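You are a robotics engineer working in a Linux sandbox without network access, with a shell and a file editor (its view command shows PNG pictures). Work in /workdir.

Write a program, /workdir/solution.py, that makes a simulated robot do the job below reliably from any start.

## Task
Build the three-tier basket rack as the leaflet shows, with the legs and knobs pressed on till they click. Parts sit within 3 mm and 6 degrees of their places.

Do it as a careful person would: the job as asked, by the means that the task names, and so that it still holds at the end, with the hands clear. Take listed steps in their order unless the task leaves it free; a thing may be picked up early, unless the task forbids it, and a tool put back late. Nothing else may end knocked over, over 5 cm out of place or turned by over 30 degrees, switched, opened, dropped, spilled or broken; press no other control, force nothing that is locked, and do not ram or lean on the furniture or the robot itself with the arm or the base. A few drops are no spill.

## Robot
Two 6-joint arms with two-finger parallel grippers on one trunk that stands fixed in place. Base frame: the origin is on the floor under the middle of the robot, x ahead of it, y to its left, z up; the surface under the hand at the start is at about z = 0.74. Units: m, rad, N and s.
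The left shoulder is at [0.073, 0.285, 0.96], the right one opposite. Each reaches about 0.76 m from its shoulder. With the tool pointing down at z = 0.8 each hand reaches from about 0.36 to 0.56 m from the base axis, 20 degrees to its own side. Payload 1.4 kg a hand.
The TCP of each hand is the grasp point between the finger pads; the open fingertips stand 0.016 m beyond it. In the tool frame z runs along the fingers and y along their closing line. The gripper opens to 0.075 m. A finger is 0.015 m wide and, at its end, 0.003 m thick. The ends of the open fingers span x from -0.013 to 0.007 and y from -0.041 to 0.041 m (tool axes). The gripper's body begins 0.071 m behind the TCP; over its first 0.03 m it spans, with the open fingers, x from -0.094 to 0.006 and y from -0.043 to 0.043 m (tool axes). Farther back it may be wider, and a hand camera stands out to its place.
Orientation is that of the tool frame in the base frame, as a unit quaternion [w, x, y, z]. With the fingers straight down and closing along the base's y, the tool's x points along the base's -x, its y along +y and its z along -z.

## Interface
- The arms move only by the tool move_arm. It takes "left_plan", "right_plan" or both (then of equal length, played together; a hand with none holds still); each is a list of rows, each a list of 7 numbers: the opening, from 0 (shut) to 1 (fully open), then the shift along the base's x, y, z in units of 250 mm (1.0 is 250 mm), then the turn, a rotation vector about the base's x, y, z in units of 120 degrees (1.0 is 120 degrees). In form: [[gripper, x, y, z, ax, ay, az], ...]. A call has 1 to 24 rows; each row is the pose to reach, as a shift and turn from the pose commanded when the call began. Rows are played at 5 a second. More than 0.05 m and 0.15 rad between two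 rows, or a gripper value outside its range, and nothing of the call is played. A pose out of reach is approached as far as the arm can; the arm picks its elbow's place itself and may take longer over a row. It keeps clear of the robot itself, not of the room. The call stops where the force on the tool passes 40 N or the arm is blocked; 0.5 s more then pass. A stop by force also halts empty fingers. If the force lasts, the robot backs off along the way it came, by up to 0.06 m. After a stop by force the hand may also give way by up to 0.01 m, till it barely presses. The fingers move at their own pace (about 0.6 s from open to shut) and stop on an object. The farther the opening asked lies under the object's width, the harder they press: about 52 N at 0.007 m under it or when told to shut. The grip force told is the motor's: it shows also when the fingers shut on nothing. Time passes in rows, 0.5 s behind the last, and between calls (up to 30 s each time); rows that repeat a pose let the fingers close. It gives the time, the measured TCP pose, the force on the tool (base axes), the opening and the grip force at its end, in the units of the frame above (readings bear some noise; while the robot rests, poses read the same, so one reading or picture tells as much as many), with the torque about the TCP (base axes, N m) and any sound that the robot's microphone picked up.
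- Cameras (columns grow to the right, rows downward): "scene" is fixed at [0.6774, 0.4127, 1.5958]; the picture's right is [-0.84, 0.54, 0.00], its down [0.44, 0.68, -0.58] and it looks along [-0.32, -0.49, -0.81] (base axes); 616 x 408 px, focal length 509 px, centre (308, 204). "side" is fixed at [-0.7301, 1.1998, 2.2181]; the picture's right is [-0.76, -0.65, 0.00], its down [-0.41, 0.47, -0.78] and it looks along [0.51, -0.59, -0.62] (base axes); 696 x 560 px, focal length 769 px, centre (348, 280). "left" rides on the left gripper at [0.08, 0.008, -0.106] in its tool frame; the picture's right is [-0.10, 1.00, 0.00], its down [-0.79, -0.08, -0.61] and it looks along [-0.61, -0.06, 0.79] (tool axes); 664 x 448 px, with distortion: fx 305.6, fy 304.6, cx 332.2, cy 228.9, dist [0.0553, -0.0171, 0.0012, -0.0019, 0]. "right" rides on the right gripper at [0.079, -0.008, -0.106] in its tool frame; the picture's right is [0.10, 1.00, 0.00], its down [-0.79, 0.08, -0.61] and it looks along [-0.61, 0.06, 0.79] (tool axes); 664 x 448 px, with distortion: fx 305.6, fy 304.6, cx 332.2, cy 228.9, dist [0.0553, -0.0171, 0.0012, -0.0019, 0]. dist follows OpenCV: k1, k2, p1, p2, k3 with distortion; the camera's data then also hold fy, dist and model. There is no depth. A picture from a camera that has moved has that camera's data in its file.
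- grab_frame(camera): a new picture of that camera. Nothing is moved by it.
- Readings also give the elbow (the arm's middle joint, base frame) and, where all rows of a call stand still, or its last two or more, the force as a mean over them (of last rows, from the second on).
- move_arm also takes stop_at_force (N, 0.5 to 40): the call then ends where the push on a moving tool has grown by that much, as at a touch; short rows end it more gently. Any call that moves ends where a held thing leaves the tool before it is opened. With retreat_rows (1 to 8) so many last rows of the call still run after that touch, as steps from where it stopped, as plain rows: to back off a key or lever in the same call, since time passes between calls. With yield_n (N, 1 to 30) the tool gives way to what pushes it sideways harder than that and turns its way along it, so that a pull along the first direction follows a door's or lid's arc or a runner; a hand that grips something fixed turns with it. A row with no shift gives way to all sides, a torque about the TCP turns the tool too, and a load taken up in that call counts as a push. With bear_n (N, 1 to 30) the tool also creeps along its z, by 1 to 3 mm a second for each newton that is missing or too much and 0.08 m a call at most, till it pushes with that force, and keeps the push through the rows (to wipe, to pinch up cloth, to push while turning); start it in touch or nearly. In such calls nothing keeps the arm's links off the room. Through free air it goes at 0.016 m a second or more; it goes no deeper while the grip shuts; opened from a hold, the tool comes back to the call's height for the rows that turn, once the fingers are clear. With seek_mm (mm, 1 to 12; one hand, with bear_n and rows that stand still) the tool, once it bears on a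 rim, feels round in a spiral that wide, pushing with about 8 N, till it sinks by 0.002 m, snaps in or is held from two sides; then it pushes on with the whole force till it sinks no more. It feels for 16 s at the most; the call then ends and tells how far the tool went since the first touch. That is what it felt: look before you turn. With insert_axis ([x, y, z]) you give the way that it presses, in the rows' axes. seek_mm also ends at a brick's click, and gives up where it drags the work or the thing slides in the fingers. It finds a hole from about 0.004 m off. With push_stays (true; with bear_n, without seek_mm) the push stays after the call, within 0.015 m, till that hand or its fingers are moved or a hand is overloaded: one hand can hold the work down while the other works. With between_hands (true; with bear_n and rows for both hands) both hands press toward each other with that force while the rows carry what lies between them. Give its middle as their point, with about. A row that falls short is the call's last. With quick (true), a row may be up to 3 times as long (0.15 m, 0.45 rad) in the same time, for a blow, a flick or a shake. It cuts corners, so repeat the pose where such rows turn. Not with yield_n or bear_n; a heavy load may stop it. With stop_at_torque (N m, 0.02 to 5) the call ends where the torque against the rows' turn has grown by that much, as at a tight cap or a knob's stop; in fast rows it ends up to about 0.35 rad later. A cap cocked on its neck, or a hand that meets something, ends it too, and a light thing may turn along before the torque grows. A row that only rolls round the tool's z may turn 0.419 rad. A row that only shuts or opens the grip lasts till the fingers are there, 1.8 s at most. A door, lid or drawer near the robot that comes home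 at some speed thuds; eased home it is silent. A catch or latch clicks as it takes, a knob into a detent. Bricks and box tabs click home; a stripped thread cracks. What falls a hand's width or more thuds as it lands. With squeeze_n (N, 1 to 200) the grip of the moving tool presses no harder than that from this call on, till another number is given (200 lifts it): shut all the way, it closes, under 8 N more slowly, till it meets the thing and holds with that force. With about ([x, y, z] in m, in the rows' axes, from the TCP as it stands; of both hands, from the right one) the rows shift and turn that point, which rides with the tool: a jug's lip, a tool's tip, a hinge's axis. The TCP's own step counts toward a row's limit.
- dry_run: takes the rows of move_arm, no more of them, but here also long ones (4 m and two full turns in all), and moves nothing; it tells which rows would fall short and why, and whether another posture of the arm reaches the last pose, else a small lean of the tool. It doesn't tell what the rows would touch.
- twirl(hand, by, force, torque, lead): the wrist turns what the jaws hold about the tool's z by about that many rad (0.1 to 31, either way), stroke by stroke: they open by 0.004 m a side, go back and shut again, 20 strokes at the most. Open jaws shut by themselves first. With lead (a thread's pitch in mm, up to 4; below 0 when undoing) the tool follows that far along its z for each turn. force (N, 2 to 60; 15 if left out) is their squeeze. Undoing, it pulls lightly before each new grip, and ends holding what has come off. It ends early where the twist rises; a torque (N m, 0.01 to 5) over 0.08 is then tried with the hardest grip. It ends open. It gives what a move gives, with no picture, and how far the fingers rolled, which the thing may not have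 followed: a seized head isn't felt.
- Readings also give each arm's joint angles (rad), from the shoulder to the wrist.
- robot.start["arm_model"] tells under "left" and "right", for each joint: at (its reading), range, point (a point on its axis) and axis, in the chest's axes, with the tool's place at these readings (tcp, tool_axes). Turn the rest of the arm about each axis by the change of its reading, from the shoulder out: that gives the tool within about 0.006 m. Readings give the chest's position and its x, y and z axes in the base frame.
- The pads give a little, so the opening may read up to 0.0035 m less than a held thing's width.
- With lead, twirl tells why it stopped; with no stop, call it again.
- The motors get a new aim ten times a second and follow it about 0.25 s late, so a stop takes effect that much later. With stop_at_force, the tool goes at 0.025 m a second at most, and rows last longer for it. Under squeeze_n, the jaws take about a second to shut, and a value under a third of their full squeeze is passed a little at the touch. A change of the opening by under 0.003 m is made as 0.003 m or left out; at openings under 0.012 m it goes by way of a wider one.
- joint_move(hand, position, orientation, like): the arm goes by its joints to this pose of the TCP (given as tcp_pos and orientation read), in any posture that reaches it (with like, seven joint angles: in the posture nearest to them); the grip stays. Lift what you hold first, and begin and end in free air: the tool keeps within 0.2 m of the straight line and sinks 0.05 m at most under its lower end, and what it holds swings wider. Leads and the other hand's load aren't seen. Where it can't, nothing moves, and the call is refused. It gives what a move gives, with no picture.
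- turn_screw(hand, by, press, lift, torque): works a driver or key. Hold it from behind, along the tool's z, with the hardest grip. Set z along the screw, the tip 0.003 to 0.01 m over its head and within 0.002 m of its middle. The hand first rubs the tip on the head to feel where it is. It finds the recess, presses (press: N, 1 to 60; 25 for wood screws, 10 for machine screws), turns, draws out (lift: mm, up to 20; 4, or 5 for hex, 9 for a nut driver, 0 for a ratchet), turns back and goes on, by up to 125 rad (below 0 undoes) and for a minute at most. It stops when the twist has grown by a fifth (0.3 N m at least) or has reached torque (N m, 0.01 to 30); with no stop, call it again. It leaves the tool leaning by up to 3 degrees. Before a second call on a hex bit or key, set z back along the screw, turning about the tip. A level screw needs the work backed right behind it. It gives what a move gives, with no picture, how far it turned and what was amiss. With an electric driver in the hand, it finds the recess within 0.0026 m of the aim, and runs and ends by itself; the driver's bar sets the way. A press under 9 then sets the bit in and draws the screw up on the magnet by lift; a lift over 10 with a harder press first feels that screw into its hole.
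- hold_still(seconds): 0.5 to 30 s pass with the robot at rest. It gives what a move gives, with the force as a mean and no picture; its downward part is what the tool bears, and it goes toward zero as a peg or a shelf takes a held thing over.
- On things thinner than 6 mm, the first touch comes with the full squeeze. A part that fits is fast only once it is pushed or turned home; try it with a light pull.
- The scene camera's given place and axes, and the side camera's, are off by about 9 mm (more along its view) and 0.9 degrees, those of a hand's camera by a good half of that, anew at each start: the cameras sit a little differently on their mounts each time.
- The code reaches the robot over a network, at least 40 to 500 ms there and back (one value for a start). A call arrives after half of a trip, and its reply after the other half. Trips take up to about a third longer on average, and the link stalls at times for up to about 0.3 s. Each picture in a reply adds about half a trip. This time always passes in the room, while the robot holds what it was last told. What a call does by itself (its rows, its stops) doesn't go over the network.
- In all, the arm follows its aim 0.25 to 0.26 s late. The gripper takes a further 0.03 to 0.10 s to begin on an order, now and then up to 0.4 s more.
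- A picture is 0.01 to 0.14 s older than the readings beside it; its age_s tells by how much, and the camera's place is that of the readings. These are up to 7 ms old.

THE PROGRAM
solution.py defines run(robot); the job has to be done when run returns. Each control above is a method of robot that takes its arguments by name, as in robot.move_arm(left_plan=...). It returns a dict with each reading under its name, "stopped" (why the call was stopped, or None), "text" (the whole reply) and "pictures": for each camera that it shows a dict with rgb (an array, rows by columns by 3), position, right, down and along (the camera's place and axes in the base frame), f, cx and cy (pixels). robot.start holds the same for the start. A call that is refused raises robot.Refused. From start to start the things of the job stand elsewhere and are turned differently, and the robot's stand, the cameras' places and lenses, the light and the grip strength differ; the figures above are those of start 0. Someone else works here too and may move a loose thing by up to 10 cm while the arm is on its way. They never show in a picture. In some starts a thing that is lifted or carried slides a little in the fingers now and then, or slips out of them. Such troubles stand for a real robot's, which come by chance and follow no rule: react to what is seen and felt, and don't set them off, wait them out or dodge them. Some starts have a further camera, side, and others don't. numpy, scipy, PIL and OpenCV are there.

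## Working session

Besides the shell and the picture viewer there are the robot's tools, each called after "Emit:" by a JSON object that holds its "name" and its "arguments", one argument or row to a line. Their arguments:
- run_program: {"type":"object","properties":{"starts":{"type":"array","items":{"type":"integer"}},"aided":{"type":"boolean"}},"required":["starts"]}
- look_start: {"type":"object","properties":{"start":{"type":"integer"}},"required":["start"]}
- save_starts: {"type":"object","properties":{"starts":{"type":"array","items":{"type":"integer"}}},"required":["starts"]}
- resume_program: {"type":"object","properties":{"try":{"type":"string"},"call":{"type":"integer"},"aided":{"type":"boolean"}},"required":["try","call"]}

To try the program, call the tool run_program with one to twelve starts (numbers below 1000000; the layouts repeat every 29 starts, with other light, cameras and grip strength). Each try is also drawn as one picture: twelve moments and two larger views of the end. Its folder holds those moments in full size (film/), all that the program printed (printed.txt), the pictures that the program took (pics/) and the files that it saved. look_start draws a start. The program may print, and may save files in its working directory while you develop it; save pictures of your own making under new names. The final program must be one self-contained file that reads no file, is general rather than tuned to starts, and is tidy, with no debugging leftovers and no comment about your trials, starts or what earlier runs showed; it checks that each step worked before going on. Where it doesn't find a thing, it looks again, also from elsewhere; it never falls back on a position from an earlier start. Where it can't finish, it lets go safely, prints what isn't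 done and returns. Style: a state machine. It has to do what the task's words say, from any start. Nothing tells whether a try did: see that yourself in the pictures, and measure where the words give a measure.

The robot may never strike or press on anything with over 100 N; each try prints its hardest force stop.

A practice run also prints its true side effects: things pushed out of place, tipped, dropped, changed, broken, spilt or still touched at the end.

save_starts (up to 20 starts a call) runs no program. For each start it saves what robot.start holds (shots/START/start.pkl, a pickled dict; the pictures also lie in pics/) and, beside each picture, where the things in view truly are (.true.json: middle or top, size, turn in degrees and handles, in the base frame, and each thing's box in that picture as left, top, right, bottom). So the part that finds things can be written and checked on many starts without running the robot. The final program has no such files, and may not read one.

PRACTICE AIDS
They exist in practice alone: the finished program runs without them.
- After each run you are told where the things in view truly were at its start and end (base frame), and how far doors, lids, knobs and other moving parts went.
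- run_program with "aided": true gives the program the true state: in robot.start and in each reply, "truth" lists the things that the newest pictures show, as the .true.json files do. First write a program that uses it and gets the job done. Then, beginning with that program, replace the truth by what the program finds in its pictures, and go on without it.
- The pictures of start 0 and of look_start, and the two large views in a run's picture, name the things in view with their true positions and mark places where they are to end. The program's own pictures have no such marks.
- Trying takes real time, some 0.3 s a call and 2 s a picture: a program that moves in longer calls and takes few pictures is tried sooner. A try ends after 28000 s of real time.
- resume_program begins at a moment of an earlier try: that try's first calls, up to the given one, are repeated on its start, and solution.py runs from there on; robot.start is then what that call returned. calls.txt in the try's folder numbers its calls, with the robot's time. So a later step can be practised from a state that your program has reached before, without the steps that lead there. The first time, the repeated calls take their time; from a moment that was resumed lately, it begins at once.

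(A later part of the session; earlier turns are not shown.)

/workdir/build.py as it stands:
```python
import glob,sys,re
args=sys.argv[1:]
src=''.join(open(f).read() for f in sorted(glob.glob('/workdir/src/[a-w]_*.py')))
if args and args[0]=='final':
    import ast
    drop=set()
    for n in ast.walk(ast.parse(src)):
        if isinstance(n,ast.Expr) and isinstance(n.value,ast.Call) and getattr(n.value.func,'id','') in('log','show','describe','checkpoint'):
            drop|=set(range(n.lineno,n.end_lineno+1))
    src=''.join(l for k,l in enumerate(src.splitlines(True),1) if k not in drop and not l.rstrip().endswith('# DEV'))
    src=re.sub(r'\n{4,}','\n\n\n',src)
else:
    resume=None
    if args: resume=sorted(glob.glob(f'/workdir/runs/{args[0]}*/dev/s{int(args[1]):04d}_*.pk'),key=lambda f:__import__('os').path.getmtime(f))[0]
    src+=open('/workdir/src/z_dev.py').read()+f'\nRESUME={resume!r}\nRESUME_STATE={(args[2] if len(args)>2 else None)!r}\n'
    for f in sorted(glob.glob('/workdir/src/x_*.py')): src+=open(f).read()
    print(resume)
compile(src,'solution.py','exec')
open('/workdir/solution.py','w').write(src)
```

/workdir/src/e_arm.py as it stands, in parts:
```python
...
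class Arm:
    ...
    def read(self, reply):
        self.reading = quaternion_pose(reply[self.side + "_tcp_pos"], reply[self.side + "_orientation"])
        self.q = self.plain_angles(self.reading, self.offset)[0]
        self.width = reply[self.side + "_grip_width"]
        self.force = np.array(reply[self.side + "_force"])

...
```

```bash
cd /workdir && cat src/i_plan.py
```

```text
# ---------------------------------------------------------------- planning

STANDOFF = 0.045
CAMERA = np.array([0.08, 0, -0.106])
RANDOM = np.random.default_rng(1)


class Stance:
    """An arm with a grasp on a part: the part's pose, the arm's angles, how much this is disliked, the part or seat
    that it is at, angles that it passes on its way in and out, and points that what it moves will pass."""

    def __init__(self, arm, grasp, place, q, cost, sweep=()):
        self.arm, self.grasp, self.place, self.q, self.cost = arm, grasp, place, q, cost
        self.tool = place @ grasp.tool
        self.at, self.sweep, self.swept = None, np.array([q, *sweep]), NO_LOAD

    def balls(self):
        centres, radii = self.arm.balls(self.sweep, self.grasp.opening)
        return np.vstack([*centres, self.swept]), np.append(np.tile(radii, len(centres)), np.zeros(len(self.swept)))

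    def clearance(self, shape, place):
        centres, radii = self.balls()
        return (shape.distance(apply(inv(place), centres)) - radii).min()


class Stroke(Stance):
    """The shut fingers come down on the far side of a part and rake it nearer. The tool goes through four poses."""

    def __init__(self, arm, part, tools, sweep, cost):
        super().__init__(arm, Grasp(inv(part.world()) @ tools[1], 0, 0), part.world(), sweep[1], cost, sweep)
        self.tools = tools
        self.swept = apply(pose(tools[2, :3, 3] - tools[1, :3, 3] + 5 * MM * EZ) @ part.world(), part.kind.skin)


class Drag(Stance):
    """The fingers pinch a wall of the rack's top basket and slide the whole rack over the bench."""

    def __init__(self, take, shift, end, cost):
        super().__init__(take.arm, take.grasp, take.place, take.q, take.cost + cost, [*take.sweep, end])
        self.at, self.shift = take.at, shift
        rim = apply(take.at.chain()[-1].world(), BASKET.skin * [1.04, 1.06, 0]) + 0.01 * EZ
        self.swept = np.vstack([rim + share * shift for share in np.linspace(0.25, 1, 7)])


class Plan:
    """How a part gets to a goal: taken up, perhaps given to the other hand and received there, and put in place.
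    A plan with no put is a stroke or a drag."""

    def __init__(self, take, put=None, give=None, receive=None):
        self.take, self.put, self.give, self.receive = take, put, give, receive
        self.cost = take.cost + (put.cost if put else 0) + (1.5 + give.cost + receive.cost if give else 0)


def backed(tools, distance):
    return tools @ pose(-distance * EZ)


def raised(tools, height):
    return pose(height * EZ) @ tools


def strain(q, slack):
    """How much a posture is disliked."""
    return 0.04 / np.maximum(slack, 0.02) + 0.15 * q[..., 4] ** 2 + 0.04 * q[..., 5] ** 2


class Planner:
    def __init__(self, world):
        self.world = world
        self.pairs = {}

    def stances(self, arm, grasps, places, rise, skip, mating=False, press=0.0):
        """For each grasp that the arm can take on a part, and raise it with, the best stance. The places are poses of
        the part that look alike. When mating, the camera must see under the part; press is a force to be exerted."""
        tools = places[None] @ np.array([grasp.tool for grasp in grasps])[:, None]
        which, spin = np.nonzero(tools[..., 2, 2] < -0.45)
        tools = tools[which, spin]
        q, slack = arm.solve(tools)
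        ok = slack > 0.1
        which, spin, tools, q, slack = (a[ok] for a in (which, spin, tools, q, slack))
        up, up_slack = arm.solve(raised(tools, rise))
        back, back_slack = arm.solve(backed(tools, STANDOFF))
        slack = np.minimum(slack, np.minimum(up_slack, back_slack) + 0.06)
        if press:
            slack = np.minimum(slack, arm.slack(q + arm.pushing(q, places[0, :3, 3], -press * EZ)) + 0.1)
        cost = strain(q, slack) + 1.5 * (1 + tools[:, 2, 2]) + np.array([grasp.cost for grasp in grasps])[which]
        if mating:
            sight = unit(tools[:, :3, 3] + tools[:, :3, :3] @ CAMERA - tools[:, :3, 3] + 0.04 * EZ)
            cost += np.maximum(sight[:, 2] - 0.8, 0) * 8 + np.maximum(0.4 - slack, 0) * 4 + np.maximum(0.55 - q[:, 2], 0) * 6
        order = [k for k in np.argsort(cost) if slack[k] > 0.1]
        queues, best = {}, {}
        for k in order:
            queues.setdefault(which[k], []).append(k)
        parked = arm.other.balls(arm.other.parking, OPEN)
        apart, shut = np.array([(grasp.opening, grasp.width) for grasp in grasps]).T
        for rank in (0, 1, 3, 6, 10):
            chosen = np.array([queue[rank] for j, queue in queues.items()
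                               if len(queue) > rank and (j not in best or cost[queue[rank]] + 0.15 < best[j].cost)], int)
            room = np.full(len(chosen), 0.02)
            for angles, openings, spare in ((q, apart, 0), ((2 * q + back) / 3, apart, MM), (back, apart, 6 * MM), (up, apart, MM),
                                            (q, shut, -MM)):
                ok = room > 1.5 * MM
                if ok.any():
                    balls = arm.balls(angles[chosen[ok]], openings[which[chosen[ok]]])
                    room[ok] = np.minimum(room[ok], self.world.room(*balls, skip, parked, 0.02 + spare) - spare)
            for k, clear in zip(chosen, room):
                total = cost[k] + 1.2 * MM / max(clear, MM) - 0.03
                if clear > 1.5 * MM and total < (best[which[k]].cost if which[k] in best else np.inf):
                    best[which[k]] = Stance(arm, grasps[which[k]], places[spin[k]], q[k], total, (back[k], up[k]))
        return sorted(best.values(), key=lambda stance: stance.cost)

    def strokes(self, arm, part, skip):
        """The strokes with which an arm can rake a part toward its foot. A leg that points at the arm, with its far end
        about out of reach, may be pushed round by its near end."""
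        middle = part.middle() * [1, 1, 0]
        outward = (middle - arm.foot) * [1, 1, 0]
        found, along = self.strokes_from(arm, part, middle, unit(outward), skip), part.world()[:3, 2]
        if part.kind is LEG and abs(along @ unit(outward)) > 0.85 and np.linalg.norm(outward) > 0.685:
            along = along * np.sign(along @ outward)
            for side in (-1, 1):
                for stroke in self.strokes_from(arm, part, middle - 0.018 * along, side * cross(EZ, along), skip):
                    stroke.cost += 1.5 + 0.3 * (side * middle[1] < 0)
                    found.append(stroke)
        return found

    def strokes_from(self, arm, part, point, outward, skip):
        """The strokes that come from a direction and cross a part at a point. Fingers that lie flat can only roll a round
        part, and must stop before their tips have passed its top."""
        top, line = apply(part.world(), part.shape.corners)[:, 2].max(), np.arange(-part.shape.radius, part.shape.radius, MM)
        depths = part.shape.distance(apply(inv(part.world()), point + (top - 3 * MM) * EZ + line[:, None] * outward))
        ridge = line[depths < max(depths.min(), 0) + MM]
        hollows = [at for at in ridge[0] + [0.012, 0.025, 0.05] if at < ridge[-1] and np.interp(at, line, depths) > 5 * MM]
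        beyond, tilt, roll, pull, dip = (grid.ravel() for grid in np.meshgrid(
            hollows + list(ridge[-1] + np.array([2, 5, 9, 13, 18]) * MM), np.arange(20, 67, 3) * DEG,
            np.array([-100, -90, -70, -35, 0, 35, 70, 90, 100]) * DEG, [0.06, 0.035, 0.016], [0.025, 0.008]))
        azimuth = math.atan2(*(point - arm.foot)[1::-1])
        axes = turns(azimuth, 2) @ turns(math.pi - tilt, 1) @ turns(roll, 2)
        bottoms = gripper_balls(poses(np.zeros(3), axes), 0.0)[..., 2] - HAND[:, 3]
        low = np.maximum(top - dip, TABLE + 4 * MM)
        points = point + beyond[:, None] * outward - 14 * MM * axes[..., 2] * [1, 1, 0]
        points[:, 2] = low - bottoms[:, HAND[:, 2] > 0].min(1)
        lift, back = (top + 0.015 - low)[:, None] * EZ, pull[:, None] * outward
        tools = poses(np.stack([points + lift, points, points - back, points - back + lift], 1), axes[:, None])
        q, slack = arm.solve(tools)
        ok = (slack.min(1) > 0.04) & (points[:, 2] + bottoms[:, HAND[:, 2] < -0.025].min(1) > np.maximum(low - 6 * MM, TABLE + 7 * MM))
        if ridge[-1] - ridge[0] < 0.025:
            ok &= (tilt < 52 * DEG) | (pull < 2 * (beyond - ridge.mean()) - 6 * MM)
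        ok &= (tilt > 52 * DEG) | (pull > 0.03) & (dip > 0.02)
        cost = (4.5 + 1.5 * tilt + 20 * np.minimum(beyond.max() - beyond, 0.03) - 25 * pull - 20 * dip
                + 0.3 * strain(q[:, 1], slack.min(1)))
        order = [k for k in np.argsort(cost) if ok[k]]
        parked, found = arm.other.balls(arm.other.parking, OPEN), []
        rack = ([body for body in self.world.parts if body.built] + self.world.ghosts)[:1]
        for k in order[:20] + order[20::len(order) // 30 + 1]:
            stroke = Stroke(arm, part, tools[k], q[k], cost[k])
            if (all(body.shape.distance(apply(inv(body.world()), stroke.swept)).min() > 0.025 for body in rack)
                    and self.world.room(*stroke.balls(), skip, parked) > 2 * MM):
                found.append(stroke)
        return found

    def drags(self, takes, shift, cost, skip):
        """The drags by this shift that start with one of these takes of the rack's top basket."""
        drags, skip = [], skip + [part for part in self.world.parts if part.built]
        for take in takes[:12]:
            q, slack = take.arm.solve(pose(shift) @ np.array([take.tool, backed(take.tool, STANDOFF)]))
            drag = Drag(take, shift, q[0], cost + strain(q, slack).max())
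            if slack.min() > 0.1 and self.world.room(*drag.balls(), skip) > 2 * MM:
                drags.append(drag)
        return sorted(drags, key=lambda drag: drag.cost)

    def connect(self, kind, takes, puts, skip, passing=True):
        """The best plan from any of the takes to any of the puts."""
        direct = [Plan(take, put) for take in takes for put in puts if take.grasp is put.grasp and take.arm is put.arm]
        best = min(direct, key=lambda plan: plan.cost, default=None)
        for arm in self.world.arms if passing else ():
            gives = [take for take in takes if take.arm is arm][:45]
            receives = [put for put in puts if put.arm is not arm][:30]
            if gives and receives:
                best = self.hand_over(kind, gives, receives, skip, best)
        return best

    def meetings(self, kind, first, second):
        """The poses, in the first hand's axes, at which a second hand can take a part from it, and how tight they are."""
        if (first, second) not in self.pairs:
            tools = inv(first.tool) @ kind.spins[::3 if kind.fold > 2 else 1] @ second.tool
            room = np.full(len(tools), FAR)
            for giver_back, opening, taker_back in ((0, first.opening, 0), (0, first.width, 0.015), (0.015, first.opening, 0)):
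                ok = room > 3 * MM
                if ok.any():
                    giver = gripper_balls(pose(-giver_back * EZ), opening)
                    taker = gripper_balls(backed(tools[ok], taker_back), second.opening)
                    gaps = ball_room(taker.reshape(-1, 3), giver, HAND[:, 3]).reshape(ok.sum(), -1) - HAND[:, 3]
                    room[ok] = np.minimum(room[ok], gaps.min(1))
            self.pairs[first, second] = [(tool, 4 * MM / clear) for tool, clear in zip(tools, room) if clear > 3 * MM]
        return self.pairs[first, second]

    def offers(self, arm, skip):
        """Tool poses at which an arm may hold something out to the other one, with their angles and costs."""
        n = 2500
        points = RANDOM.uniform([0.27, -0.2, 0.83], [0.46, 0.2, 1.08], (n, 3))
        azimuth = np.arctan2(points[:, 1] - arm.foot[1], points[:, 0] - arm.foot[0])
        tilt, swing, roll = RANDOM.uniform([-10, -50, -105], [85, 50, 105], (n, 3)).T * DEG
        tools = poses(points, turns(azimuth, 2) @ turns(math.pi - tilt, 1) @ turns(swing, 0) @ turns(roll, 2))
        q, slack = arm.solve(tools)
        slack = np.minimum(slack, arm.solve(backed(tools, STANDOFF))[1] + 0.06)
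        cost = strain(q, slack) + 4 * (points[:, 2] - 0.83) + 8 * np.maximum(0.33 - points[:, 0], 0)
        for body in self.world.standing():
            if body.kind is BASKET and body not in skip:
                local = np.abs(apply(inv(body.world()), points))
                cost += 0.7 * ((local[:, 0] < 0.125) & (local[:, 1] < 0.095))
        best = [k for k in np.argsort(cost) if slack[k] > 0.15][:1200]
        ok = self.world.room(*arm.balls(q[best], 0.04), skip) > 0.025
        return tools[best][ok], q[best][ok], cost[best][ok]

    def hand_over(self, kind, takes, puts, skip, best):
        """A plan by way of the other hand, if there is one that beats the best so far."""
        giver, taker = takes[0].arm, puts[0].arm
        pairs = sorted(((take, put) for take in takes for put in puts), key=lambda pair: pair[0].cost + pair[1].cost)
        offers, budget = None, 500
        for take, put in pairs:
            base = take.cost + put.cost + 1.5
            if budget < 0 or (best and base + 1.2 > best.cost):
                break
            for relative, tightness in self.meetings(kind, take.grasp, put.grasp):
                tools, qs, costs = offers = offers or self.offers(giver, skip)
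                budget -= 4 if best else 1
                likely = np.flatnonzero(tools[:, 2, :3] @ relative[:3, 2] < 0.1)
                q, slack = taker.solve(tools[likely] @ relative)
                back, back_slack = taker.solve(backed(tools[likely] @ relative, STANDOFF))
                slack = np.minimum(slack, back_slack + 0.06)
                extra = strain(q, slack) + tightness
                total = np.where(slack > 0.15, base + costs[likely] + extra, np.inf)
                for k in np.argsort(total)[:3]:
                    if total[k] >= (best.cost if best else np.inf):
                        break
                    place = tools[likely[k]] @ inv(take.grasp.tool)
                    holding = giver.balls(qs[likely[k]], take.grasp.width, apply(inv(take.grasp.tool), kind.skin))
                    coming = taker.balls(np.array([q[k], back[k]]), put.grasp.opening)
                    bare = giver.balls(qs[likely[k]], take.grasp.width)
                    if (self.world.room(*holding, skip) > 0.025 and self.world.room(*coming, skip).min() > 0.02
                            and self.world.room(*coming, skip, bare).min() > 3 * MM):
                        received = tools[likely[k]] @ relative @ inv(put.grasp.tool)
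                        best = Plan(take, put, Stance(giver, take.grasp, place, qs[likely[k]], costs[likely[k]]),
                                    Stance(taker, put.grasp, received, q[k], extra[k]))
                        break
        return best

    def lifted(self, arm, q, height):
        """Angles that hold the tool higher, and nearer to the arm's foot if they must."""
        tool = arm.tool(q)
        inward = unit((arm.foot - tool[:3, 3]) * [1, 1, 0])
        for pull in (0, 0.25, 0.5, 1):
            angles, slack = arm.solve(pose(height * (EZ + pull * inward)) @ tool)
            if slack > 0.04:
                return angles
        return q - [0, 2 * height, 0, 0, 0, 0]

    def clearing(self, arm, opening):
        """The arm's angles, or else angles over them, at which the fingers can go to this opening and meet nothing."""
        fingers, openings = HAND[:, 4] != 0, np.linspace(arm.width, opening, 9)
        for q in [arm.q] + [self.lifted(arm, arm.q, height) for height in (0.02, 0.04, 0.08)]:
            if self.world.room(gripper_balls(arm.tool(q), openings)[:, fingers], HAND[fingers, 3]).min() > 7 * MM:
                return q
        return arm.parking

    def route(self, arm, goal, opening, skip=(), margin=0.02):
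        """Angles that lead the arm and its load to the goal with room to spare, or None."""
        start, load = arm.q, arm.load()
        other = arm.other.balls(arm.other.q, arm.other.opening, arm.other.load())
        tips, radii = arm.balls(np.array([start, goal]), opening, load)
        ends = self.world.room(tips, radii, skip, other) - 1.5 * MM

        def clear(corners):
            centres = arm.balls(spaced(corners, 0.03), opening, load)[0]
            gone, left = (np.linalg.norm(centres[:, :8] - tip[:8], axis=2).max(1) for tip in tips)
            needed = np.minimum(margin, np.minimum(ends[0] + 0.15 * gone, ends[1] + 0.15 * left))
            return (self.world.room(centres, radii, skip, other) >= needed).all()

        def exits(q):
            return ([[]] + [[self.lifted(arm, q, height)] for height in (0.04, 0.08, 0.14, 0.22)]
                    + [[self.lifted(arm, q, 0.03), self.lifted(arm, q, height)] for height in (0.1, 0.2)]
                    + [[angles] for angles, slack in zip(*arm.solve(np.array([backed(arm.tool(q), d) for d in (0.05, 0.1)])))
                       if slack > 0.04])

        outs = [[start] + way for way in exits(start) if not way or clear([start] + way)]
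        ins = [way[::-1] + [goal] for way in exits(goal) if not way or clear(way[::-1] + [goal])]
        options = sorted((a + b for a in outs for b in ins), key=length_of)
        for corners in options[:30]:
            if clear(corners):
                return corners
        return self.wander(arm, outs, ins, clear) or (self.route(arm, goal, opening, skip, 0.008) if margin > 0.01 else None)

    @staticmethod
    def wander(arm, outs, ins, clear):
        """Grow ways at random from both ends of a route till two of them meet, and cut the corners that aren't needed."""
        ends = np.array([outs[0][0], ins[0][-1], arm.parking])
        low = np.maximum(ends.min(0) - [0.4, 0.6, 0.3, 0.6, 0.4, 0.4], arm.limits[:, 0] + 0.1)
        high = np.minimum(ends.max(0) + 0.4, arm.limits[:, 1] - 0.1)
        trees = [list(outs), [way[::-1] for way in ins]]
        for turn in range(300):
            aim, reached = RANDOM.uniform(low, high), []
            for tree in trees[::(-1) ** turn]:
                way = min(tree, key=lambda way: length_of([way[-1], aim]))
                if not reached:
                    aim = way[-1] + (aim - way[-1]) * min(RANDOM.uniform(0.08, 0.6) / length_of([way[-1], aim]), 1)
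                if abs(aim[4]) > 1.25 or aim[2] < 0.3 or not clear([way[-1], aim]):
                    break
                reached.append(way + [aim])
                tree.append(reached[-1])
            if len(reached) == 2:
                corners = trees[0][-1] + trees[1][-1][-2::-1]
                for k in range(len(corners) - 2, 0, -1):
                    if clear([corners[k - 1], corners[k + 1]]):
                        del corners[k]
                return corners
        return None


LEVERS = np.array([1.0, 1.0, 0.8, 0.55, 0.45, 0.35])


def length_of(corners):
    return np.linalg.norm(np.diff(corners, axis=0) * LEVERS, axis=1).sum()


def spaced(corners, step):
    """Angles along a path of corners, at most a step apart."""
    path = [np.asarray(corners[0])]
    for a, b in zip(corners, corners[1:]):
        n = int(length_of([a, b]) / step) + 1
        path += [a + (b - a) * (k + 1) / n for k in range(n)]
```

```bash
cd /workdir && cat > lint.py <<'EOF'
import ast,sys,re,collections
src=open('/workdir/solution.py').read(); tree=ast.parse(src)
L=src.split('\n')
print('lines',len(L),'long',collections.Counter(min(len(l)//10*10,160) for l in L if len(l)>120))
for k,l in enumerate(L,1):
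    if len(l)>int(sys.argv[1] if len(sys.argv)>1 else 130): print('LONG',k,len(l),l.strip()[:70])
    if l!=l.rstrip(): print('WS',k)
loads=collections.Counter(); stores={}
for n in ast.walk(tree):
    if isinstance(n,ast.Name) and isinstance(n.ctx,ast.Load): loads[n.id]+=1
    if isinstance(n,ast.Attribute):
        if isinstance(n.ctx,ast.Load): loads['.'+n.attr]+=1
        else: stores.setdefault('.'+n.attr,n.lineno)
for a,l in stores.items():
    if not loads[a]: print('attr never read',a,l)
for n in tree.body:
    if isinstance(n,(ast.FunctionDef,ast.ClassDef)) and not loads[n.name]: print('unused',n.name)
    if isinstance(n,ast.Assign):
        for t in ast.walk(n):
            if isinstance(t,ast.Name) and isinstance(t.ctx,ast.Store) and not loads[t.id]: print('unused const',t.id)
    if isinstance(n,(ast.Import,ast.ImportFrom)):
        for a in n.names:
            if not loads[a.asname or a.name]: print('unused import',a.name)
    if isinstance(n,ast.ClassDef):
        if not ast.get_docstring(n): print('no doc class',n.name)
        for m in n.body:
            if isinstance(m,ast.FunctionDef) and not m.name.startswith('__') and not loads['.'+m.name]: print('unused method',n.name,m.name)
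for f in ast.walk(tree):
    if isinstance(f,ast.FunctionDef):
        ld={n.id for n in ast.walk(f) if isinstance(n,ast.Name) and isinstance(n.ctx,ast.Load)}
        st={n.id for n in ast.walk(f) if isinstance(n,ast.Name) and isinstance(n.ctx,ast.Store)}|{a.arg for a in f.args.args}
        u=st-ld-{'_','self'}
        if u: print('unused local',f.name,f.lineno,u)
import builtins
defined={n.id for n in ast.walk(tree) if isinstance(n,ast.Name) and isinstance(n.ctx,ast.Store)}|{n.name for n in ast.walk(tree) if isinstance(n,(ast.FunctionDef,ast.ClassDef,ast.ExceptHandler))}|{n.arg for n in ast.walk(tree) if isinstance(n,ast.arg)}|{a.asname or a.name for n in ast.walk(tree) if isinstance(n,(ast.Import,ast.ImportFrom)) for a in n.names}|set(dir(builtins))
print('undefined',[k for k in loads if k[0]!='.' and k not in defined])
EOF
python3 build.py final && python3 lint.py 130; python3 -m pyflakes --version 2>/dev/null; python3 -m pycodestyle --version 2>/dev/null
```

```text
lines 3141 long Counter({120: 67, 130: 14})
LONG 575 131 places = poses(node.place[:3, 3] + nudges[:, :3], Rotation.from_rotvec
LONG 1013 137 [((0, 0, z), EY, 20, cost) for z, cost in ((6, 0.8), (11, 0.1), (19, 0
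LONG 1512 131 for angles, openings, spare in ((q, apart, 0), ((2 * q + back) / 3, ap
LONG 1557 135 ok = (slack.min(1) > 0.04) & (points[:, 2] + bottoms[:, HAND[:, 2] < -
LONG 1996 136 return depth > 2.5 * MM or first.kind is second.kind and np.linalg.nor
LONG 2716 132 total += (50 if part in self.stuck else 6 if part.kind is BASKET else 
LONG 2725 135 kit = np.vstack([points for _, points in others] + [apply(place, BASKE
LONG 2769 133 key = part, (part.world() // 0.004).tobytes(), (self.site.place // 0.0
LONG 2778 135 return np.array([self.effort(part, seats)] + [self.effort(part, seats,
LONG 2818 131 return cheapest(self.planner.connect(seat.kind, takes, self.puts(seat,
LONG 2831 134 centres = np.vstack([RANDOM.uniform([0.26, -0.55], [0.62, 0.5], (1000,
LONG 2838 133 ok &= (others.query(places[:, :2, 3])[0] > 0.016) & (cdist(centres, [a
LONG 2861 131 rest = min(kind.rests, key=lambda rest: all((rest @ kind.spins @ take.
attr never read .force 787
no doc class Planner
no doc class Hands
unused run
undefined []
```

```bash
cd /workdir && for f in src/[a-m]_*.py; do awk -v f=${f:4:2} 'length($0)>120 && $0 !~ /^ *log\(/ && $0 !~ /# DEV$/ {print f NR ": " $0}' $f; done
```

```text
b_82:                 points.append(axis + radius * (unit(to_eye) * cos + side * cross(EZ, unit(to_eye)) * np.sqrt(1 - cos ** 2)))
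c_16:     "black": lambda light, blue, red, lift, tint: [(2.4 * np.clip(blue, 0, 0.25) - light - 0.85) / 0.2, (blue + 0.24) / 0.08,
d_160:         gx, gy = (cv2.Sobel(cv2.GaussianBlur(self.rgb, (0, 0), 0.7), cv2.CV_32F, *order) / 8 for order in ((1, 0), (0, 1)))
d_171:             places = poses(node.place[:3, 3] + nudges[:, :3], Rotation.from_rotvec(nudges[:, 3:]).as_matrix() @ node.place[:3, :3])
e_27:     balls += [(-80, 0, -112, 25, 0), (82, 0, -110, 28, 0), (50, 0, -116, 16, 0), (28, 0, -118, 16, 0), (6, 0, -120, 16, 0)]
e_99:         elbow = np.arccos(np.clip((x * x + z * z - upper ** 2 - fore ** 2) / (2 * upper * fore), -1, math.cos(straightest)))
e_149:         """Centres and radii of the balls that fill the arm and its load (points in tool axes) for an array of angles."""
f_49:                     if room[:3].min() > 2.5 * MM and room[3].min() > 0.5 * MM and room[0, HAND[:, 2] < -0.025].min() > 6 * MM:
f_56:         inside = [self.shape.distance(apply(grasp.tool, pad + side * (grasp.width / 2 - MM) * EY)) < 0 for side in (-1, 1)]
f_74:         return abs(place[2, 3] - like[2, 3]) < MM and np.linalg.norm(gap(self.nearest_spin(place, like), like)[3:]) < 0.45
f_91:            [((0, 0, z), EY, 20, cost) for z, cost in ((6, 0.8), (11, 0.1), (19, 0), (30, 0), (41, 0), (50, 0), (55, 0.8))], (2, 7, 10.5))
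f_94:            [((0, -2, 25), EX, 58, 0), ((0, -16.5, 26), EY, 3, 0.1), ((0, -2, 11), EX, 58, 0.3), ((0, 0, 12), EY, 36, 0.3)]
f_114:         self.contents = [Part(DIVIDER, "white", pose((0, y * MM, 8 * MM)), self) for y in (-36, 0, 36) if kind is HOLDER]
g_93:     """Fit a loose part to a picture. A lying leg has too faint an outline, and is fitted by its shading, both ways round."""
g_102:         seen = locate(view, [part], {**free, part: np.minimum(free[part], loose(2 * MM, 3 * DEG))}, others, (3, NUDGES), 0)
h_49:         plain &= ((stats[:, 4] > 0.05 * plain.size) | (light > -0.12))[labels]  # a dim island is the side of something else
h_112:                     middle, half = apply(place, body.shape.middle), np.abs(place[:3, :3]) @ (body.shape.high - body.shape.low) / 2
h_113:                     near = np.flatnonzero(((lows < (middle + half)[:, None]) & (highs > (middle - half)[:, None])).all(0))
h_115:                         room[near] = np.minimum(room[near], body.shape.distance(apply(inv(place), points[near])) - sizes[near])
i_91:             cost += np.maximum(sight[:, 2] - 0.8, 0) * 8 + np.maximum(0.4 - slack, 0) * 4 + np.maximum(0.55 - q[:, 2], 0) * 6
i_100:                                if len(queue) > rank and (j not in best or cost[queue[rank]] + 0.15 < best[j].cost)], int)
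i_102:             for angles, openings, spare in ((q, apart, 0), ((2 * q + back) / 3, apart, MM), (back, apart, 6 * MM), (up, apart, MM),
i_129:         """The strokes that come from a direction and cross a part at a point. Fingers that lie flat can only roll a round
i_131:         top, line = apply(part.world(), part.shape.corners)[:, 2].max(), np.arange(-part.shape.radius, part.shape.radius, MM)
i_134:         hollows = [at for at in ridge[0] + [0.012, 0.025, 0.05] if at < ridge[-1] and np.interp(at, line, depths) > 5 * MM]
i_147:         ok = (slack.min(1) > 0.04) & (points[:, 2] + bottoms[:, HAND[:, 2] < -0.025].min(1) > np.maximum(low - 6 * MM, TABLE + 7 * MM))
i_185:         """The poses, in the first hand's axes, at which a second hand can take a part from it, and how tight they are."""
i_189:             for giver_back, opening, taker_back in ((0, first.opening, 0), (0, first.width, 0.015), (0.015, first.opening, 0)):
i_284:                     + [[angles] for angles, slack in zip(*arm.solve(np.array([backed(arm.tool(q), d) for d in (0.05, 0.1)])))
i_293:         return self.wander(arm, outs, ins, clear) or (self.route(arm, goal, opening, skip, 0.008) if margin > 0.01 else None)
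i_297:         """Grow ways at random from both ends of a route till two of them meet, and cut the corners that aren't needed."""
j_54:             plan = [[float(x) for x in (arm.opening / OPEN, *step[:3] / 0.25, *step[3:] / (120 * DEG))] for step in steps]
j_103:             rows = 6 * max(np.linalg.norm(steps[:, :3], axis=1).max() / 0.04, np.linalg.norm(steps[:, 3:], axis=1).max() / 0.13)
j_136:         """After a stop the motors' aim is known only roughly. Learn it from where the arm rests when it has been shaken;
j_165:         """A picture from a hand's camera, with the arms left out, but for the other's fingers if they hold something."""
k_11:     return depth > 2.5 * MM or first.kind is second.kind and np.linalg.norm(first.middle() - second.middle()) < 0.4 * first.shape.radius
k_29:         """The parts of a kind that the pictures bear out well and that have bench round them, as many as the kit has."""
k_31:             part.parent or self.world.bare(ring(*part.middle(), part.shape.radius + 0.015)).mean() > 0.35)][:KIT[kind, colour]]
k_70:         """Of two loose parts that seem to be in one place, drop the less sure, if it is of the same kind or in doubt."""
k_96:                 and min(np.linalg.norm((part.middle() - arm.foot)[:2]) for arm in self.rig.arms) < 0.71 + part.shape.radius
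k_100:         """Angles from which a hand's camera sees much of these points, nearby, from above and, if given, along a normal."""
k_148:         fixed = [self.rig.overlook(camera) for camera in ("scene", "side") if camera in self.rig.robot.start["pictures"]]
k_200:         free = {whole: loose(4 * MM, 4 * DEG, 0.01 * MM, 0.01 * DEG), arm.node: loose(0.01 * MM, 0.01 * DEG, 3 * MM, 0.5 * DEG)}
k_255:         """Take one more picture: of where the bench has been seen least, or every other time of a part that is in doubt."""
l_44:     return steps + [[Seat(CUP, "blue", flat_pose(end * 113 * MM, 0, 0, end * 90 * DEG), basket, 16 * MM) for end in (-1, 1)]]
l_155:         self.mover.travel(taker, taker.angles(backed(place @ receive.grasp.tool, STANDOFF)), receive.grasp.opening, shake=0.75)
l_212:         """Have the other hand look at the face of a divider that is held over its seat, to find how it lies in the fingers."""
l_277:         part.place, part.parent = part.kind.level(part.world(), part.kind.nearest_spin(seat.world(), part.world())), None
l_288:             if slack > 0.05 and self.world.room(*arm.balls(spaced([arm.q, q], 0.03), arm.width, arm.load()))[1:].min() > 6 * MM:
l_360:             if self.align(arm, seat, dither) and self.enter(arm, seat, dither) or seat.clicks and self.rig.clicks > clicks:
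l_418:             return bool(np.abs(miss[:3]).max() < 4 * MM and np.abs(miss[3:]).max() < (2 if seat.kind is BASKET else 5) * DEG)
m_16:     xs, ys = (np.linspace(low, high, int((high - low) / 0.02) + 2) for low, high in zip(kind.shape.low[:2], kind.shape.high[:2]))
m_23:     return ((x - 0.435) / 0.04) ** 4 + ((y + 0.02) / 0.07) ** 4 + (wrap(yaw_of(place) - 90 * DEG, math.pi) / (14 * DEG)) ** 2
m_70:         others = [(part, apply(part.world(), floor_points(part.kind))) for part in self.world.parts if part is not green]
m_80:                     total += (50 if part in self.stuck else 6 if part.kind is BASKET else 1) * (room < 0.015) + 0.4 * (room < 0.035)
m_83:             return total + 30 * (~self.world.bare(points)).mean() + 2000 * max(self.world.near + 0.018 - points[:, 0].min(), 0)
m_85:         options = [flat_pose(x, y, TABLE, yaw * DEG) for x in np.arange(0.39, 0.505, 0.01) for y in np.arange(-0.15, 0.11, 0.015)
m_89:             kit = np.vstack([points for _, points in others] + [apply(place, BASKET.skin) for place in (green.place, self.site.place)])
m_106:         return self.ranked([stroke for arm in self.world.arms for stroke in self.planner.strokes(arm, part, skip)], part)
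m_117:                 stances += self.planner.stances(arm, grasps, seat.over(0) @ seat.kind.spins, seat.rise, skip, bool(seat.parent),
m_133:         key = part, (part.world() // 0.004).tobytes(), (self.site.place // 0.01).tobytes(), frozenset(self.open_seats()) - set(seats)
m_135:             self.costs[key] = sorted(way.cost + 3 * isinstance(way, Stroke) for way in self.ways(part, seats)) + [99] * 4
m_142:         return np.array([self.effort(part, seats)] + [self.effort(part, seats, shift, 3) for shift in ring(0, 0, 0, 0.012, 4) if near])
m_159:         return sorted(parts, key=lambda part: (part in self.supply(), not self.shut_off(part, self.step()), self.effort(part)))
m_182:         return cheapest(self.planner.connect(seat.kind, takes, self.puts(seat, skip), skip) for seat in self.next_seats() if takes)
m_188:         if not part or part.kind is DIVIDER or not self.next_seats() or plan and (plan.cost < AWKWARD or part.moves > 2):
m_194:         """Free places for a part on the bench, among the kit and near an arm of each team, with their costs; the best first."""
m_195:         centres = np.vstack([RANDOM.uniform([0.26, -0.55], [0.62, 0.5], (1000, 2)), RANDOM.normal(part.middle()[:2], 0.08, (500, 2))])
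m_202:         ok &= (others.query(places[:, :2, 3])[0] > 0.016) & (cdist(centres, [arm.foot[:2] for arm in self.world.arms]).min(1) < 0.59)
m_206:             if room < 0.008 or off_site < 0.03 or any(np.linalg.norm(place[:3, 3] - at) < part.shape.radius for at in tried):
m_211:                 reach = max(min(np.linalg.norm((place[:3, 3] - arm.foot)[:2]) for arm in arms) for arms in teams if arms)
m_212:                 spots.append((0.02 / min(room, 0.04) + 0.05 / min(off_site, 0.1) + 2 * off_site + 25 * max(outside.max(), 0)
m_225:         rest = min(kind.rests, key=lambda rest: all((rest @ kind.spins @ take.grasp.tool)[:, 2, 2].min() > -0.5 for take in takes))
m_230:                 plan = self.planner.connect(kind, takes, self.puts(Seat(kind, part.colour, place), [part], takes), [part], False)
m_236:                     cost += plan.cost + (3 / len(again) + (then.cost if then else again[0].cost + fine) if again else np.inf)
m_243:         """A plan that leaves a held part on the bench anyhow; it falls the last bit if the fingers stand out under it."""
m_254:         return [part for part in self.loose_parts() if part is not way.at and way.clearance(part.shape, part.world()) < 4 * MM]
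m_279:         for x, y in itertools.product(np.linspace(max(self.world.near + 0.082, 0.39), 0.5, 3), np.linspace(-0.13, 0.11, 5)):
m_282:             if footprint_gap(self.site.place, middle) > footprint_gap(here, middle) + 0.02 and self.effort(part) < needed:
m_300:             plan = first(self.shift(other, depth - 1) for other in key if all(other is not way.at for way in self.reserved))
m_326:                 or self.deliver(sorted((take for part in supply for take in self.takes(part)), key=lambda take: take.cost))
```

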